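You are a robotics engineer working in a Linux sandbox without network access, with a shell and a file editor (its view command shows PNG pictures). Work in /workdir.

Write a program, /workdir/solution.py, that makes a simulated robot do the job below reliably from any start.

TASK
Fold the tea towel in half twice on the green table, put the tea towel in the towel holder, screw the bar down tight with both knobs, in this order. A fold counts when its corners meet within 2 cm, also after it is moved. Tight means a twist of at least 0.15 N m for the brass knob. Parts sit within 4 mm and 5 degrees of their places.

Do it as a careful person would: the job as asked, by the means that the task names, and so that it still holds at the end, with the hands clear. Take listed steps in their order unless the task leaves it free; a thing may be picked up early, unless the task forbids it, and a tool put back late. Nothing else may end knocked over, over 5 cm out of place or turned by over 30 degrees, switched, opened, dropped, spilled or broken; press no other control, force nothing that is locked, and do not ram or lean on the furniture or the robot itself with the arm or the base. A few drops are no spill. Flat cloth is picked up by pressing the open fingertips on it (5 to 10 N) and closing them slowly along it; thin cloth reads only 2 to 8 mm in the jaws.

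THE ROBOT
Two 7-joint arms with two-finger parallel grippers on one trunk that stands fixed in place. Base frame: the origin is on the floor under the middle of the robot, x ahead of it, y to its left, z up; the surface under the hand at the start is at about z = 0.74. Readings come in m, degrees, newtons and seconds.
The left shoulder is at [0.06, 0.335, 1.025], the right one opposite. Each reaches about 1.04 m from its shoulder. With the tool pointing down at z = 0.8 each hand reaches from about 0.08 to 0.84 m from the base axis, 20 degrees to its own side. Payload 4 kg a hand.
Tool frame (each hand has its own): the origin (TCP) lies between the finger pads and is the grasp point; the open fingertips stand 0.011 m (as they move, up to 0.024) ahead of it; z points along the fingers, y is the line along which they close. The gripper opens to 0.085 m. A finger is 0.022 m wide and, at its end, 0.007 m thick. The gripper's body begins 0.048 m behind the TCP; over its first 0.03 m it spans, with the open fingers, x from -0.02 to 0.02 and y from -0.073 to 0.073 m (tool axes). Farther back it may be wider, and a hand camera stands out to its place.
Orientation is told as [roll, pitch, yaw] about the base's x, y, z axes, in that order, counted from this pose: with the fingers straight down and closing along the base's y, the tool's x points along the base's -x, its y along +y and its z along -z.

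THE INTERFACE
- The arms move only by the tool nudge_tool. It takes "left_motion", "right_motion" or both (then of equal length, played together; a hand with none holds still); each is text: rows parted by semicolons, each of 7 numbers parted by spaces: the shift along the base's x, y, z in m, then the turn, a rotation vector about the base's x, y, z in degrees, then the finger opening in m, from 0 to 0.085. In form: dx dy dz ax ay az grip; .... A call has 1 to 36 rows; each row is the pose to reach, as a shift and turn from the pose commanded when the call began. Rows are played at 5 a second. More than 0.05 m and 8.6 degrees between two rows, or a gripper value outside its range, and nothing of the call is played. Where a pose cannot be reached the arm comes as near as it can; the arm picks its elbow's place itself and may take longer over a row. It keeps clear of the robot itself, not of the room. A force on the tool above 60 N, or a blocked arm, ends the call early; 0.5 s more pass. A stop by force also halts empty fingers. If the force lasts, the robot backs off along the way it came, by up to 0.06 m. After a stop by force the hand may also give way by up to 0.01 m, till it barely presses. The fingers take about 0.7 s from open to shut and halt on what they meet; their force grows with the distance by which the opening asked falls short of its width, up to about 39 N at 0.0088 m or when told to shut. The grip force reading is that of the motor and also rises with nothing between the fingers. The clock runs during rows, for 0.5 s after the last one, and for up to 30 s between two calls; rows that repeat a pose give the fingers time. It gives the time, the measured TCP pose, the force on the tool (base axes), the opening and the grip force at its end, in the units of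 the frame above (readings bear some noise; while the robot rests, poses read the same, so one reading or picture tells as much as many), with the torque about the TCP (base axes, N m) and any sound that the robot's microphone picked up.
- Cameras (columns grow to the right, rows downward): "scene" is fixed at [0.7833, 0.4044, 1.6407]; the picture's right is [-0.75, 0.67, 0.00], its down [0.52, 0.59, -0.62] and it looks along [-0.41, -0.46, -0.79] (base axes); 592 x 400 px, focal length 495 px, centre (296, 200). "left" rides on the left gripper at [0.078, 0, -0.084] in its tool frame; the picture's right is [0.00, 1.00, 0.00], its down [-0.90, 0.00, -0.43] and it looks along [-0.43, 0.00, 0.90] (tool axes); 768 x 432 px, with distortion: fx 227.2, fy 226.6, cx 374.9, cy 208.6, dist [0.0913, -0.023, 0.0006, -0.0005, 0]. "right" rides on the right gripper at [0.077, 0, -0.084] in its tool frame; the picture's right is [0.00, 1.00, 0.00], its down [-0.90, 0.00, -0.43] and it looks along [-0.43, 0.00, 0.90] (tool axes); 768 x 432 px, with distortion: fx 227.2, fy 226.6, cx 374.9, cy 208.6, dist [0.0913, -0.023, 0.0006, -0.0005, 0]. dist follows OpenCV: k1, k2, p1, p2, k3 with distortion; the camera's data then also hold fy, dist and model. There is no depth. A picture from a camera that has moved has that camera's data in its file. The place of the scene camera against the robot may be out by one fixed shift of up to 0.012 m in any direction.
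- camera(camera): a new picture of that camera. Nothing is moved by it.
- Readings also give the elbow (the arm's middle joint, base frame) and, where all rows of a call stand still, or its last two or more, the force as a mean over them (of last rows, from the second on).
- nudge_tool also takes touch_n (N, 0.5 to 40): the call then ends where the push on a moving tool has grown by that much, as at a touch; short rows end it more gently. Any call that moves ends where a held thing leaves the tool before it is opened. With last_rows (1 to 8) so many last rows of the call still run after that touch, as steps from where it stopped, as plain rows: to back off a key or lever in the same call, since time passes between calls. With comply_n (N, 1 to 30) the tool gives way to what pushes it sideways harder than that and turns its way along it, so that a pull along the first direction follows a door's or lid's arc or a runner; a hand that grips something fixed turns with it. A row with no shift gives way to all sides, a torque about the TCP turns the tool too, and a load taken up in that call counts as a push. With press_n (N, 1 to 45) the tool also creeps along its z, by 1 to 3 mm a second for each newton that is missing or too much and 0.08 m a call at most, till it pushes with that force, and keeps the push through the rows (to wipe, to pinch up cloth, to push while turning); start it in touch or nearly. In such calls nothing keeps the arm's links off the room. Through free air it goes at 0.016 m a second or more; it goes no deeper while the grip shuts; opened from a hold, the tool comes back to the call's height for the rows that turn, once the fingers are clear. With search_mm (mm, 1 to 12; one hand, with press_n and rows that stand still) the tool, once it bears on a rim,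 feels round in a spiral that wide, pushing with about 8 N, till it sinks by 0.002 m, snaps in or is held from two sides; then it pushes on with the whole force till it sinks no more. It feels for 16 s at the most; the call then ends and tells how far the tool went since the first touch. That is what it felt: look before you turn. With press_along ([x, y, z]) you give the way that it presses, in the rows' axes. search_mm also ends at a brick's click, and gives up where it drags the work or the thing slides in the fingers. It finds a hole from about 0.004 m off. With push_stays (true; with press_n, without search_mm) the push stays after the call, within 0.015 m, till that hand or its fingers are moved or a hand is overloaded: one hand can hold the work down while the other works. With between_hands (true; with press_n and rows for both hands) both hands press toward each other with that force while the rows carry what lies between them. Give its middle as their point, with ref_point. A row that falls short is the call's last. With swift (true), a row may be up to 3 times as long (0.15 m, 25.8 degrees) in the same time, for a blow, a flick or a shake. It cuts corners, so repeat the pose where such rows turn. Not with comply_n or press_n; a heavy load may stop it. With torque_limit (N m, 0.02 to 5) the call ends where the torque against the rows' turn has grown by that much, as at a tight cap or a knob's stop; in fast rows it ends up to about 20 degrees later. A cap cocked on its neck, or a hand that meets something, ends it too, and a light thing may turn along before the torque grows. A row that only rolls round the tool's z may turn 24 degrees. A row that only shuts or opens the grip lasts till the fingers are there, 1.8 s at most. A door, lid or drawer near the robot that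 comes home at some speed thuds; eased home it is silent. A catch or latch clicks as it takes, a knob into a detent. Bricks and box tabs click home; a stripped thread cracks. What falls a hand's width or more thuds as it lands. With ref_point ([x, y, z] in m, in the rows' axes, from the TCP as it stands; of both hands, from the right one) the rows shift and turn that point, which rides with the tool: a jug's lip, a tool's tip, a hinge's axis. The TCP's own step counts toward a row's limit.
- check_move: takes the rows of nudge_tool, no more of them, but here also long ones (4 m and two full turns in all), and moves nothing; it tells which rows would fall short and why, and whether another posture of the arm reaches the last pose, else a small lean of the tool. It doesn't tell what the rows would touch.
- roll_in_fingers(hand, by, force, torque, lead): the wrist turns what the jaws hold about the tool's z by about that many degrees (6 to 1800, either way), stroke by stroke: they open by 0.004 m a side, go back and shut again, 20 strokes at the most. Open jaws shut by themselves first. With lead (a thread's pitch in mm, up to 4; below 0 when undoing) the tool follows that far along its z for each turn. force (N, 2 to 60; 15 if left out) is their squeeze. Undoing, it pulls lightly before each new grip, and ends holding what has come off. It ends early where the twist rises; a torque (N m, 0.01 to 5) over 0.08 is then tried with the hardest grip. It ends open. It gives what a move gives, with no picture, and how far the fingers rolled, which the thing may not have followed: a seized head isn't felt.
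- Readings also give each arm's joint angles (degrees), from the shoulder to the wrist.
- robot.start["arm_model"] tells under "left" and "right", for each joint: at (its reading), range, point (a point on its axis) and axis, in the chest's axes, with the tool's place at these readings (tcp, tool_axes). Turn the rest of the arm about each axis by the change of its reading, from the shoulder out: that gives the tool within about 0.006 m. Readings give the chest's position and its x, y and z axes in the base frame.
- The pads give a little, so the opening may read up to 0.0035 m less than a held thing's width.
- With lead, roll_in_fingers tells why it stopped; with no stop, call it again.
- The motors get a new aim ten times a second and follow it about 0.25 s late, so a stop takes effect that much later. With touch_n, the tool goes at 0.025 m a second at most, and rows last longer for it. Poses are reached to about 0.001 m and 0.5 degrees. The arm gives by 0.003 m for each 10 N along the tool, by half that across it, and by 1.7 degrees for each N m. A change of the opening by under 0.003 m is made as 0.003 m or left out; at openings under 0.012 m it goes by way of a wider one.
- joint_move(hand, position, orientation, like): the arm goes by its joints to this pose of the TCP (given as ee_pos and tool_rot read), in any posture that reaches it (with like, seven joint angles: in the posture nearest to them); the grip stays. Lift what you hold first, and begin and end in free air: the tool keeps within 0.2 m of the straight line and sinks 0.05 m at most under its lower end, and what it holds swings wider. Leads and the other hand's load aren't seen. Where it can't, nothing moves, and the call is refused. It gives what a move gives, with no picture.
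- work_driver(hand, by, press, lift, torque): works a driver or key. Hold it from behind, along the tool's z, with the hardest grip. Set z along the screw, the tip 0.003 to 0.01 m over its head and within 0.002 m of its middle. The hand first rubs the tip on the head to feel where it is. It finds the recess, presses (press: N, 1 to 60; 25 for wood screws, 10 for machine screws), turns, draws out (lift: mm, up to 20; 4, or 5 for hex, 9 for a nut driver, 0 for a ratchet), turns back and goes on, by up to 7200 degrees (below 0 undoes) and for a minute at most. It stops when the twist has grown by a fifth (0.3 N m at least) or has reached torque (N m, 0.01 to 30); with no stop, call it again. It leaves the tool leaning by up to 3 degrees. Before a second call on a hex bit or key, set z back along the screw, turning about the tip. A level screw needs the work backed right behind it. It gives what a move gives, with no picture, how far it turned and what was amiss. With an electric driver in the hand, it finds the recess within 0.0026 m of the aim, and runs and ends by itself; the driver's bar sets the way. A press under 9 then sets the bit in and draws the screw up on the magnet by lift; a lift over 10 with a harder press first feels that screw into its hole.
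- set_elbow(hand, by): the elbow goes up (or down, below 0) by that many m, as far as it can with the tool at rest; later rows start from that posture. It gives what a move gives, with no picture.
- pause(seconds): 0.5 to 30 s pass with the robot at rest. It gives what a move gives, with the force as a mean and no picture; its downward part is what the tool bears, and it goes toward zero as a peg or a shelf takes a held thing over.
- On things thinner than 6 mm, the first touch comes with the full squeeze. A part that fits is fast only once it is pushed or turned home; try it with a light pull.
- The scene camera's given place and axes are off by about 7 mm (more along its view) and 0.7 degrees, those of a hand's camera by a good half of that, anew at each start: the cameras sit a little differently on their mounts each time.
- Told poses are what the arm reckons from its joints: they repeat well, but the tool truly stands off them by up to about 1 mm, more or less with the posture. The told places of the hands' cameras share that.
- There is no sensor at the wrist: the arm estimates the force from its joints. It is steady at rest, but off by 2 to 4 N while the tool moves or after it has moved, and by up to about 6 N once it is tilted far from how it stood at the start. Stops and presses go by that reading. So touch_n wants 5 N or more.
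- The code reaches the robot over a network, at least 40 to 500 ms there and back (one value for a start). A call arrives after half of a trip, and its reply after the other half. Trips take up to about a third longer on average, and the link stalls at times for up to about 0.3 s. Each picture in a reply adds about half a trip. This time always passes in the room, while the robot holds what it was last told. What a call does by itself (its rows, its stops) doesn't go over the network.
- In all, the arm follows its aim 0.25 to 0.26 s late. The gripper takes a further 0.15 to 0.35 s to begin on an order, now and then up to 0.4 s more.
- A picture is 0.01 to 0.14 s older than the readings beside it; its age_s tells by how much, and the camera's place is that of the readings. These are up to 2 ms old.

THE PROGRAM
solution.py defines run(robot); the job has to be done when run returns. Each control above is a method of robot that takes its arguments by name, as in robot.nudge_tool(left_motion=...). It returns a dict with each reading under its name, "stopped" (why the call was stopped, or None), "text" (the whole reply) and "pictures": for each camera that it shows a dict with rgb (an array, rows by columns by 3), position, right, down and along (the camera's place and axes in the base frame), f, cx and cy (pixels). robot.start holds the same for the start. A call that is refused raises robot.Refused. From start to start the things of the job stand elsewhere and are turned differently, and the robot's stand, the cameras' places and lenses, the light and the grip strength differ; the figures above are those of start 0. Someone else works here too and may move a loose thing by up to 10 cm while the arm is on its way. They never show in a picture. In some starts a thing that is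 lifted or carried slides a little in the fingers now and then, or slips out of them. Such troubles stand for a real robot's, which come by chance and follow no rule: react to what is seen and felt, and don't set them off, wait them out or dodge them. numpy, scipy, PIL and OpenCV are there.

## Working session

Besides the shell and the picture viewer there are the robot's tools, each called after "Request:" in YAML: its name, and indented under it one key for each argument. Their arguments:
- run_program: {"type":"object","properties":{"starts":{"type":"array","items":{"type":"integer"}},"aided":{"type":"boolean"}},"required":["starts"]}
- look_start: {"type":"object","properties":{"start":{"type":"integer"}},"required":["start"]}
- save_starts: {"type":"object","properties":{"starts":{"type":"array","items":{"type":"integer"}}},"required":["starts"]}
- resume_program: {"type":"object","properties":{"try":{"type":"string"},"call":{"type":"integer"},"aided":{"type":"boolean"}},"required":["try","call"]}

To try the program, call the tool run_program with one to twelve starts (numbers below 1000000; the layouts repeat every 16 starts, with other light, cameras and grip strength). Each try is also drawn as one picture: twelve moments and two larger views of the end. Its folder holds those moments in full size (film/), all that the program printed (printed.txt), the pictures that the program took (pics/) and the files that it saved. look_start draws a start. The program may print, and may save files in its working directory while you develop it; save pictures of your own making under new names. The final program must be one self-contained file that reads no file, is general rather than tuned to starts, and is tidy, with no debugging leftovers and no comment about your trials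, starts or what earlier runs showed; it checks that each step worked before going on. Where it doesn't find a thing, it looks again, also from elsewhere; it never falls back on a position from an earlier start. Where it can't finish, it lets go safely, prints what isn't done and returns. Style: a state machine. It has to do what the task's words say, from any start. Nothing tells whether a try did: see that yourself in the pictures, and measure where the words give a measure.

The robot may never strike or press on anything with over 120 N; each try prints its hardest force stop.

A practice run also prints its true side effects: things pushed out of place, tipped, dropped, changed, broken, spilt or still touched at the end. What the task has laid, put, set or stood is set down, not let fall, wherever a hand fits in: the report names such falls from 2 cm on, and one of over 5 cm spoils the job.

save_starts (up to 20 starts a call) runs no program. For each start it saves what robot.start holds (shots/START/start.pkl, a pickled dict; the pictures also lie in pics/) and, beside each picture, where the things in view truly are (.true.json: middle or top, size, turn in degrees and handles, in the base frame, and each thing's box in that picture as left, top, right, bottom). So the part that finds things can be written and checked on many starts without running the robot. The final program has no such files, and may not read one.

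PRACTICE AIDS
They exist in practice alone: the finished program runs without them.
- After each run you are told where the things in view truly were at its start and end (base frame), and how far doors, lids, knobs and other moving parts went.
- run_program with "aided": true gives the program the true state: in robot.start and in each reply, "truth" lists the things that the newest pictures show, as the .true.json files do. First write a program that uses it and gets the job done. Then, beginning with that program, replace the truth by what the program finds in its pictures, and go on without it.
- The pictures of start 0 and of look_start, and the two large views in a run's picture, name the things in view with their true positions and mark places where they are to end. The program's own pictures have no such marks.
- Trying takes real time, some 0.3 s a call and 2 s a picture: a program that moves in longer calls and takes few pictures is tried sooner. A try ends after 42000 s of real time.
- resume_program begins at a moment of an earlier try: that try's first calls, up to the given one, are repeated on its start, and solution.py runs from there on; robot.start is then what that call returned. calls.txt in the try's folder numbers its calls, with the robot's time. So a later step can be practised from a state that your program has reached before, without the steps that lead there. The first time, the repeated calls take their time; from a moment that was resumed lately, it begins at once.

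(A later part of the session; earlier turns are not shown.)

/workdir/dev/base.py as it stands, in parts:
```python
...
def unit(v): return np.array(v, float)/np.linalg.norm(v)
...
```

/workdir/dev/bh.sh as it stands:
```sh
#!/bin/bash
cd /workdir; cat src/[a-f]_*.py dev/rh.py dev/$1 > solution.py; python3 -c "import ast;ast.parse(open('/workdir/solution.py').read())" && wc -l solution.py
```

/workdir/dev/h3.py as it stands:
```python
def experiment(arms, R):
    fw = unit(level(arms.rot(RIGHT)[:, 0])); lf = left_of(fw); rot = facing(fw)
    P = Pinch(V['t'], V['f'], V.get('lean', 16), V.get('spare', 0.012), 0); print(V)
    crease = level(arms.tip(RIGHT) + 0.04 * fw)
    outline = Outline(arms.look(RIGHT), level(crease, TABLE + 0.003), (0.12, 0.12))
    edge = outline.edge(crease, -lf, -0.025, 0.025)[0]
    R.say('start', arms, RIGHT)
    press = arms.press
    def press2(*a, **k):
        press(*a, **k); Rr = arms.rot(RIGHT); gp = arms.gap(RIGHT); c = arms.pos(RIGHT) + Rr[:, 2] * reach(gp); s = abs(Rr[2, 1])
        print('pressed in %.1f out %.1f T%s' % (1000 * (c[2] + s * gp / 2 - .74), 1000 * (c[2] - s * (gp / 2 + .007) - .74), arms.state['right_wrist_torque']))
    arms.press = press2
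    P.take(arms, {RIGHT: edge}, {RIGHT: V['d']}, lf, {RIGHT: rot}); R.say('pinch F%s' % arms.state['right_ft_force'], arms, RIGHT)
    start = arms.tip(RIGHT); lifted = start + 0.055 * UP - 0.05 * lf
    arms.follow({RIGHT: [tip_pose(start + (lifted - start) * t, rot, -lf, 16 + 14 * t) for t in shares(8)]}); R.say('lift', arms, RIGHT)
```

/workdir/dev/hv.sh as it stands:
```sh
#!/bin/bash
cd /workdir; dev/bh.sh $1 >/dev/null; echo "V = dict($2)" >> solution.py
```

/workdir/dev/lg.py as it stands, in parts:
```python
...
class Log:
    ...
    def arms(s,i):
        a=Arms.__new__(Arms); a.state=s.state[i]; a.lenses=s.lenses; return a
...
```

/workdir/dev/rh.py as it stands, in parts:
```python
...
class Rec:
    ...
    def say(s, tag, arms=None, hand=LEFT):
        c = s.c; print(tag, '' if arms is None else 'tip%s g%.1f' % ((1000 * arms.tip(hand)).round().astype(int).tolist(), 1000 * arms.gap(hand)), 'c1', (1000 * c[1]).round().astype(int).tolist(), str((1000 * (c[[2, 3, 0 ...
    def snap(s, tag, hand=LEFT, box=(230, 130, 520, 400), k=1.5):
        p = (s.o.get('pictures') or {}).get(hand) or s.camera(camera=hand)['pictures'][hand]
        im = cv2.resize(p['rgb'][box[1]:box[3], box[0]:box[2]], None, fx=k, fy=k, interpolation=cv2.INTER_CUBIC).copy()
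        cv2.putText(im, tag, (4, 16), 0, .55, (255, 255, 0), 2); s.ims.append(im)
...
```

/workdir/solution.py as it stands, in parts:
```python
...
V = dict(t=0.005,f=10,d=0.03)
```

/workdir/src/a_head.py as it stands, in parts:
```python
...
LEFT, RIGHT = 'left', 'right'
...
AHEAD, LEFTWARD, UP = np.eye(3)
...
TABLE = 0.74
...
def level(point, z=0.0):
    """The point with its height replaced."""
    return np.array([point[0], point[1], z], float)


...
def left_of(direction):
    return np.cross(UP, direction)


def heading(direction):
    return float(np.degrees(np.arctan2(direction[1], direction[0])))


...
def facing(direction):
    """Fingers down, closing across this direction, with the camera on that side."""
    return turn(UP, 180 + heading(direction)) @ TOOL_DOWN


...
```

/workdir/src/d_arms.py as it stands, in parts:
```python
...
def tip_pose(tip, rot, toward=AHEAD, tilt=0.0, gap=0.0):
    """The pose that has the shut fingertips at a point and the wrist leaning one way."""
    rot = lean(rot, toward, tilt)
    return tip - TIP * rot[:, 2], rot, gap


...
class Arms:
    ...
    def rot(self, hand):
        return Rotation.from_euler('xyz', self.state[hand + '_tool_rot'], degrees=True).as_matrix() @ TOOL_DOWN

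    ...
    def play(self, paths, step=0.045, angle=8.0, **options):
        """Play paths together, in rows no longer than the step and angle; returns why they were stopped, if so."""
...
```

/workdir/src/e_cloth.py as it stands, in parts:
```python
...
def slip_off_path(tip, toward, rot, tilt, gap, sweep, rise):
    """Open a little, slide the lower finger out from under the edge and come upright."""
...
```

Request:
resume_program:
  try: "028_start4"
  call: 89
  aided: true

```text
start 4: the program ran to its end; ended at 233 s after 7 calls; force stops 0; side effects: tea towel is still touched; picture: runs/040_start4/film.png
truly, at the start (base frame, m): tea towel middle [0.585, 0.08, 0.741], its own corners [[0.802, -0.074, 0.741], [0.804, 0.237, 0.741], [0.366, 0.238, 0.741], [0.367, -0.077, 0.742]], 99% lying open; green table top [0.675, 0.29, 0.74], turned 90.0 degrees; towel holder top [0.515, -0.265, 0.748], turned -180.0 degrees; holder bar middle [0.514, -0.119, 0.748], turned -178.0 degrees; brass knob middle [0.726, -0.111, 0.749], turned 80.0 degrees; brass knob middle [0.754, -0.249, 0.749], turned 66.0 degrees; towel holder middle [0.515, -0.265, 0.772], turned -180.0 degrees
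truly, at the end (base frame, m): tea towel middle [0.509, 0.05, 0.753], its own corners [[0.591, 0.119, 0.747], [0.611, 0.133, 0.741], [0.613, 0.134, 0.743], [0.597, 0.136, 0.746]], 25% lying open; green table top [0.675, 0.29, 0.74], turned 90.0 degrees; towel holder top [0.515, -0.265, 0.748], turned -180.0 degrees; holder bar middle [0.514, -0.119, 0.748], turned -178.0 degrees; brass knob middle [0.726, -0.111, 0.749], turned 80.0 degrees; brass knob middle [0.754, -0.249, 0.749], turned 66.0 degrees; towel holder middle [0.515, -0.265, 0.772], turned -180.0 degrees; filter leaflet middle [0.648, -0.15, 0.533], turned -90.0 degrees; yellow t-shirt middle [0.601, 0.53, 0.742], its own corners (two of the hem, then the upper outer ends) [[0.369, 0.364, 0.742], [0.369, 0.697, 0.742], [0.716, 0.783, 0.743], [0.716, 0.278, 0.743]], the middle of its top edge [0.804, 0.53, 0.742], 100% lying open
{'t': 0.0035, 'f': 18, 'd': 0.03}
start tip[431, 14, 805] g85.2 c1 [630, 164, 741] [[2,1,2],[-2,3,5],[-7,-7,6]] max 13
pressed in 3.9 out 0.5 T[-0.2, 0.31, 0.08]
pinch F[0.3, -8.4, 17.0] tip[475, 36, 742] g4.1 c1 [636, 166, 741] [[3,0,2],[-11,4,5],[-17,-8,6]] max 22
lift tip[470, -11, 788] g2.0 c1 [611, 133, 741] [[2,1,2],[-14,3,5],[-20,-14,6]] max 27
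real 190
```

```bash
cd /workdir; dev/hv.sh h3.py "t=0.005,f=10,d=0.03"
```

```text
(no output)
```

Request:
resume_program:
  try: "028_start4"
  call: 89
  aided: true

```text
start 4: the program ran to its end; ended at 238 s after 7 calls; force stops 0; side effects: tea towel is still touched; picture: runs/041_start4/film.png
truly, at the start (base frame, m): tea towel middle [0.585, 0.08, 0.741], its own corners [[0.802, -0.074, 0.741], [0.804, 0.237, 0.741], [0.366, 0.238, 0.741], [0.367, -0.077, 0.742]], 99% lying open; green table top [0.675, 0.29, 0.74], turned 90.0 degrees; towel holder top [0.515, -0.265, 0.748], turned -180.0 degrees; holder bar middle [0.514, -0.119, 0.748], turned -178.0 degrees; brass knob middle [0.726, -0.111, 0.749], turned 80.0 degrees; brass knob middle [0.754, -0.249, 0.749], turned 66.0 degrees; towel holder middle [0.515, -0.265, 0.772], turned -180.0 degrees
truly, at the end (base frame, m): tea towel middle [0.512, 0.048, 0.755], its own corners [[0.602, 0.106, 0.748], [0.614, 0.126, 0.741], [0.616, 0.127, 0.743], [0.611, 0.129, 0.746]], 25% lying open; green table top [0.675, 0.29, 0.74], turned 90.0 degrees; towel holder top [0.515, -0.265, 0.748], turned -180.0 degrees; holder bar middle [0.514, -0.119, 0.748], turned -178.0 degrees; brass knob middle [0.726, -0.111, 0.749], turned 80.0 degrees; brass knob middle [0.754, -0.249, 0.749], turned 66.0 degrees; towel holder middle [0.515, -0.265, 0.772], turned -180.0 degrees; filter leaflet middle [0.648, -0.15, 0.533], turned -90.0 degrees; yellow t-shirt middle [0.601, 0.53, 0.742], its own corners (two of the hem, then the upper outer ends) [[0.369, 0.364, 0.742], [0.369, 0.697, 0.742], [0.716, 0.783, 0.743], [0.716, 0.278, 0.743]], the middle of its top edge [0.804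, 0.53, 0.742], 100% lying open
{'t': 0.005, 'f': 10, 'd': 0.03}
start tip[431, 14, 805] g85.2 c1 [630, 164, 741] [[2,1,2],[-2,3,5],[-7,-7,6]] max 13
pressed in 5.0 out 0.4 T[-0.01, 0.17, 0.01]
pinch F[0.1, -3.1, 4.4] tip[473, 38, 742] g2.7 c1 [639, 164, 741] [[2,1,2],[-2,3,6],[-11,-11,6]] max 18
lift tip[470, -12, 795] g2.4 c1 [614, 126, 741] [[2,1,2],[-3,3,5],[-12,-20,7]] max 26
real 271
```

```bash
cd /workdir; dev/hv.sh h3.py "t=0.005,f=10,d=0.023"
```

```text
(no output)
```

Request:
resume_program:
  try: "028_start4"
  call: 89
  aided: true

```text
start 4: the program ran to its end; ended at 237 s after 7 calls; force stops 0; side effects: tea towel is still touched; picture: runs/042_start4/film.png
truly, at the start (base frame, m): tea towel middle [0.585, 0.08, 0.741], its own corners [[0.802, -0.074, 0.741], [0.804, 0.237, 0.741], [0.366, 0.238, 0.741], [0.367, -0.077, 0.742]], 99% lying open; green table top [0.675, 0.29, 0.74], turned 90.0 degrees; towel holder top [0.515, -0.265, 0.748], turned -180.0 degrees; holder bar middle [0.514, -0.119, 0.748], turned -178.0 degrees; brass knob middle [0.726, -0.111, 0.749], turned 80.0 degrees; brass knob middle [0.754, -0.249, 0.749], turned 66.0 degrees; towel holder middle [0.515, -0.265, 0.772], turned -180.0 degrees
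truly, at the end (base frame, m): tea towel middle [0.498, 0.042, 0.755], its own corners [[0.574, 0.117, 0.747], [0.594, 0.131, 0.741], [0.596, 0.132, 0.743], [0.58, 0.132, 0.746]], 25% lying open; green table top [0.675, 0.29, 0.74], turned 90.0 degrees; towel holder top [0.515, -0.265, 0.748], turned -180.0 degrees; holder bar middle [0.514, -0.119, 0.748], turned -178.0 degrees; brass knob middle [0.726, -0.111, 0.749], turned 80.0 degrees; brass knob middle [0.754, -0.249, 0.749], turned 66.0 degrees; towel holder middle [0.515, -0.265, 0.772], turned -180.0 degrees; filter leaflet middle [0.648, -0.15, 0.533], turned -90.0 degrees; yellow t-shirt middle [0.601, 0.53, 0.742], its own corners (two of the hem, then the upper outer ends) [[0.369, 0.364, 0.742], [0.369, 0.697, 0.742], [0.716, 0.783, 0.743], [0.716, 0.278, 0.743]], the middle of its top edge [0.804, 0.53, 0.742], 100% lying open
{'t': 0.005, 'f': 10, 'd': 0.023}
start tip[431, 14, 805] g85.2 c1 [630, 164, 741] [[2,1,2],[-2,3,5],[-7,-7,6]] max 13
pressed in 5.2 out 0.2 T[-0.15, 0.06, 0.03]
pinch F[1.8, -2.2, 5.5] tip[473, 33, 743] g4.4 c1 [631, 162, 741] [[2,0,2],[-6,3,5],[-16,-10,6]] max 21
lift tip[469, -17, 794] g2.4 c1 [594, 131, 741] [[2,1,2],[-14,1,5],[-20,-14,6]] max 27
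real 296
```

```bash
cd /workdir; dev/hv.sh h3.py "t=0.005,f=10,d=0.017,lean=25"
```

```text
(no output)
```

Request:
resume_program:
  try: "028_start4"
  call: 89
  aided: true

```text
start 4: the program ran to its end; ended at 231 s after 7 calls; force stops 0; side effects: tea towel is still touched; picture: runs/043_start4/film.png
truly, at the start (base frame, m): tea towel middle [0.585, 0.08, 0.741], its own corners [[0.802, -0.074, 0.741], [0.804, 0.237, 0.741], [0.366, 0.238, 0.741], [0.367, -0.077, 0.742]], 99% lying open; green table top [0.675, 0.29, 0.74], turned 90.0 degrees; towel holder top [0.515, -0.265, 0.748], turned -180.0 degrees; holder bar middle [0.514, -0.119, 0.748], turned -178.0 degrees; brass knob middle [0.726, -0.111, 0.749], turned 80.0 degrees; brass knob middle [0.754, -0.249, 0.749], turned 66.0 degrees; towel holder middle [0.515, -0.265, 0.772], turned -180.0 degrees
truly, at the end (base frame, m): tea towel middle [0.502, 0.052, 0.75], its own corners [[0.581, 0.133, 0.747], [0.593, 0.144, 0.741], [0.595, 0.145, 0.743], [0.587, 0.146, 0.746]], 26% lying open; green table top [0.675, 0.29, 0.74], turned 90.0 degrees; towel holder top [0.515, -0.265, 0.748], turned -180.0 degrees; holder bar middle [0.514, -0.119, 0.748], turned -178.0 degrees; brass knob middle [0.726, -0.111, 0.749], turned 80.0 degrees; brass knob middle [0.754, -0.249, 0.749], turned 66.0 degrees; towel holder middle [0.515, -0.265, 0.772], turned -180.0 degrees; filter leaflet middle [0.648, -0.15, 0.533], turned -90.0 degrees; yellow t-shirt middle [0.601, 0.53, 0.742], its own corners (two of the hem, then the upper outer ends) [[0.369, 0.364, 0.742], [0.369, 0.697, 0.742], [0.716, 0.783, 0.743], [0.716, 0.278, 0.743]], the middle of its top edge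 [0.804, 0.53, 0.742], 100% lying open
{'t': 0.005, 'f': 10, 'd': 0.017, 'lean': 25}
start tip[431, 14, 805] g85.2 c1 [630, 164, 741] [[2,1,2],[-2,3,5],[-7,-7,6]] max 13
pressed in 5.5 out 0.1 T[0.3, 0.13, 0.12]
pinch F[0.6, -3.2, 12.2] tip[474, 27, 745] g4.8 c1 [629, 165, 741] [[2,1,2],[-2,3,5],[-8,-7,6]] max 13
lift tip[469, -22, 793] g1.5 c1 [593, 144, 741] [[2,1,2],[-6,2,5],[-12,-11,6]] max 19
real 161
```

```bash
cd /workdir; cat > dev/h4.py <<'E'
def experiment(arms, R):
    arms.asked[RIGHT] = 0.0
    fw = unit(level(arms.rot(RIGHT)[:, 0])); lf = left_of(fw); rot = facing(fw); print(V, heading(fw))
    B = dict(hand=LEFT, box=(300, 0, 700, 300), k=1.2)
    R.say('start', arms, RIGHT); R.snap('start', **B)
    tip = arms.tip(RIGHT)
    arms.play({RIGHT: [tip_pose(tip - V['more'] * LEFTWARD, rot, -lf, 25)]}, step=0.008); R.say('more', arms, RIGHT)
    tip = level(arms.tip(RIGHT), TABLE + V['z'])
    for s in V['steps']:
        arms.play({RIGHT: [tip_pose(tip + s * LEFTWARD, rot, -lf, V['tilt'])]}, step=0.005); R.say('back %.3f' % s, arms, RIGHT); R.snap('%.3f' % s, **B)
    arms.play({RIGHT: slip_off_path(arms.tip(RIGHT), -lf, rot, V['tilt'], 0.02, 0.006, 0.008)}); R.say('off', arms, RIGHT); R.snap('off', **B)
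E
dev/hv.sh h4.py "more=0.008,z=0.018,tilt=20,steps=(0.008,0.016,0.024,0.032)"
```

```text
(no output)
```

Request:
resume_program:
  try: "028_start4"
  call: 106
  aided: true

```text
start 4: the program ran to its end; ended at 267 s after 12 calls; force stops 0; side effects: none; picture: runs/044_start4/film.png
truly, at the start (base frame, m): tea towel middle [0.585, 0.08, 0.741], its own corners [[0.802, -0.074, 0.741], [0.804, 0.237, 0.741], [0.366, 0.238, 0.741], [0.367, -0.077, 0.742]], 99% lying open; green table top [0.675, 0.29, 0.74], turned 90.0 degrees; towel holder top [0.515, -0.265, 0.748], turned -180.0 degrees; holder bar middle [0.514, -0.119, 0.748], turned -178.0 degrees; brass knob middle [0.726, -0.111, 0.749], turned 80.0 degrees; brass knob middle [0.754, -0.249, 0.749], turned 66.0 degrees; towel holder middle [0.515, -0.265, 0.772], turned -180.0 degrees
truly, at the end (base frame, m): tea towel middle [0.506, -0.266, 0.754], its own corners [[0.592, -0.201, 0.757], [0.591, -0.175, 0.749], [0.6, -0.173, 0.751], [0.598, -0.172, 0.755]], 26% lying open; green table top [0.675, 0.29, 0.74], turned 90.0 degrees; towel holder top [0.515, -0.265, 0.748], turned -180.0 degrees; holder bar middle [0.514, -0.119, 0.748], turned -178.0 degrees; brass knob middle [0.726, -0.111, 0.749], turned 80.0 degrees; brass knob middle [0.754, -0.249, 0.749], turned 66.0 degrees; towel holder middle [0.515, -0.265, 0.772], turned -180.0 degrees
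{'more': 0.008, 'z': 0.018, 'tilt': 20, 'steps': (0.008, 0.016, 0.024, 0.032)} -22.2
start tip[474, -347, 766] g2.4 c1 [591, -166, 749] [[3,0,1],[-2,0,6],[-7,-32,7]] max 34
more tip[474, -355, 767] g2.4 c1 [590, -174, 749] [[3,0,1],[-1,1,6],[-7,-32,7]] max 34
back 0.008 tip[476, -349, 761] g2.4 c1 [590, -174, 749] [[3,0,2],[-1,0,6],[-6,-32,8]] max 34
back 0.016 tip[473, -337, 758] g2.7 c1 [591, -174, 749] [[6,1,2],[3,1,6],[-3,-30,8]] max 33
back 0.024 tip[474, -332, 756] g2.7 c1 [591, -174, 749] [[7,1,2],[4,1,6],[-1,-29,8]] max 32
back 0.032 tip[472, -323, 757] g2.4 c1 [591, -175, 749] [[9,2,2],[7,3,6],[1,-26,8]] max 30
off tip[470, -328, 857] g19.6 c1 [591, -175, 749] [[9,2,2],[7,3,6],[1,-26,8]] max 30
real 237
```

Request:
resume_program:
  try: "028_start5"
  call: 121
  aided: true

```text
start 5: the program ran to its end; ended at 284 s after 12 calls; force stops 0; side effects: none; picture: runs/045_start5/film.png
truly, at the start (base frame, m): tea towel middle [0.585, 0.08, 0.741], its own corners [[0.802, -0.074, 0.741], [0.804, 0.237, 0.741], [0.366, 0.238, 0.741], [0.367, -0.077, 0.742]], 99% lying open; green table top [0.675, 0.29, 0.74], turned 90.0 degrees; towel holder top [0.515, -0.265, 0.748], turned -180.0 degrees; holder bar middle [0.515, -0.109, 0.748], turned -176.0 degrees; brass knob middle [0.759, -0.148, 0.749], turned 118.0 degrees; brass knob middle [0.72, -0.228, 0.749], turned 94.0 degrees; towel holder middle [0.515, -0.265, 0.772], turned -180.0 degrees
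truly, at the end (base frame, m): tea towel middle [0.506, -0.27, 0.755], its own corners [[0.586, -0.206, 0.756], [0.59, -0.186, 0.749], [0.601, -0.182, 0.751], [0.601, -0.182, 0.756]], 24% lying open; green table top [0.675, 0.29, 0.74], turned 90.0 degrees; towel holder top [0.515, -0.265, 0.748], turned -180.0 degrees; holder bar middle [0.515, -0.109, 0.748], turned -176.0 degrees; brass knob middle [0.759, -0.148, 0.749], turned 118.0 degrees; brass knob middle [0.72, -0.228, 0.749], turned 94.0 degrees; towel holder middle [0.515, -0.265, 0.772], turned -180.0 degrees
{'more': 0.008, 'z': 0.018, 'tilt': 20, 'steps': (0.008, 0.016, 0.024, 0.032)} -22.00000000000001
start tip[472, -347, 766] g2.4 c1 [592, -179, 749] [[1,1,2],[-3,2,8],[-16,-27,6]] max 33
more tip[471, -354, 766] g2.4 c1 [590, -186, 749] [[2,1,2],[-3,2,8],[-16,-27,6]] max 34
back 0.008 tip[474, -347, 760] g2.4 c1 [590, -186, 749] [[2,1,2],[-1,2,8],[-14,-27,6]] max 32
back 0.016 tip[471, -338, 758] g2.4 c1 [590, -186, 749] [[4,2,2],[4,3,7],[-10,-24,7]] max 30
back 0.024 tip[470, -329, 757] g2.4 c1 [590, -186, 749] [[9,3,1],[9,4,7],[-6,-22,7]] max 30
back 0.032 tip[471, -323, 757] g2.4 c1 [590, -186, 749] [[11,4,1],[11,4,7],[-4,-20,8]] max 29
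off tip[469, -328, 858] g20.4 c1 [590, -186, 749] [[11,4,2],[11,4,7],[-4,-20,7]] max 29
real 203
```

```bash
cd /workdir; ls; wc -l src/*; grep -n "ALL_LAYERS_GAP\|thin_pinch\|farthest" src/*.py
```

```text
__pycache__
dev
pics
runs
shots
solution.py
src
start0
summ.py
   99 src/a_head.py
  328 src/b_vis.py
  192 src/c_parts.py
  181 src/d_arms.py
   89 src/e_cloth.py
  728 src/f_job.py
 1617 total
src/f_job.py:13:ALL_LAYERS_GAP = 0.0037     # with less between the jaws, the inner layers have slid out
src/f_job.py:34:        self.thin_pinches = 0
src/f_job.py:215:        if arms.gap(RIGHT) < ALL_LAYERS_GAP and self.thin_pinches < 2:
src/f_job.py:216:            self.thin_pinches += 1
src/f_job.py:245:        farthest = STOW_DEPTH - TRAY_WIDTH / 2 - 0.01
src/f_job.py:246:        left = min(now, max(farthest + 0.02, now + STOW_EDGE + 0.005 - middle[1]) + 0.03)
src/f_job.py:252:        arms.play({RIGHT: [carry(max(farthest, left), 0.026, 25)]}, step=0.008)
```

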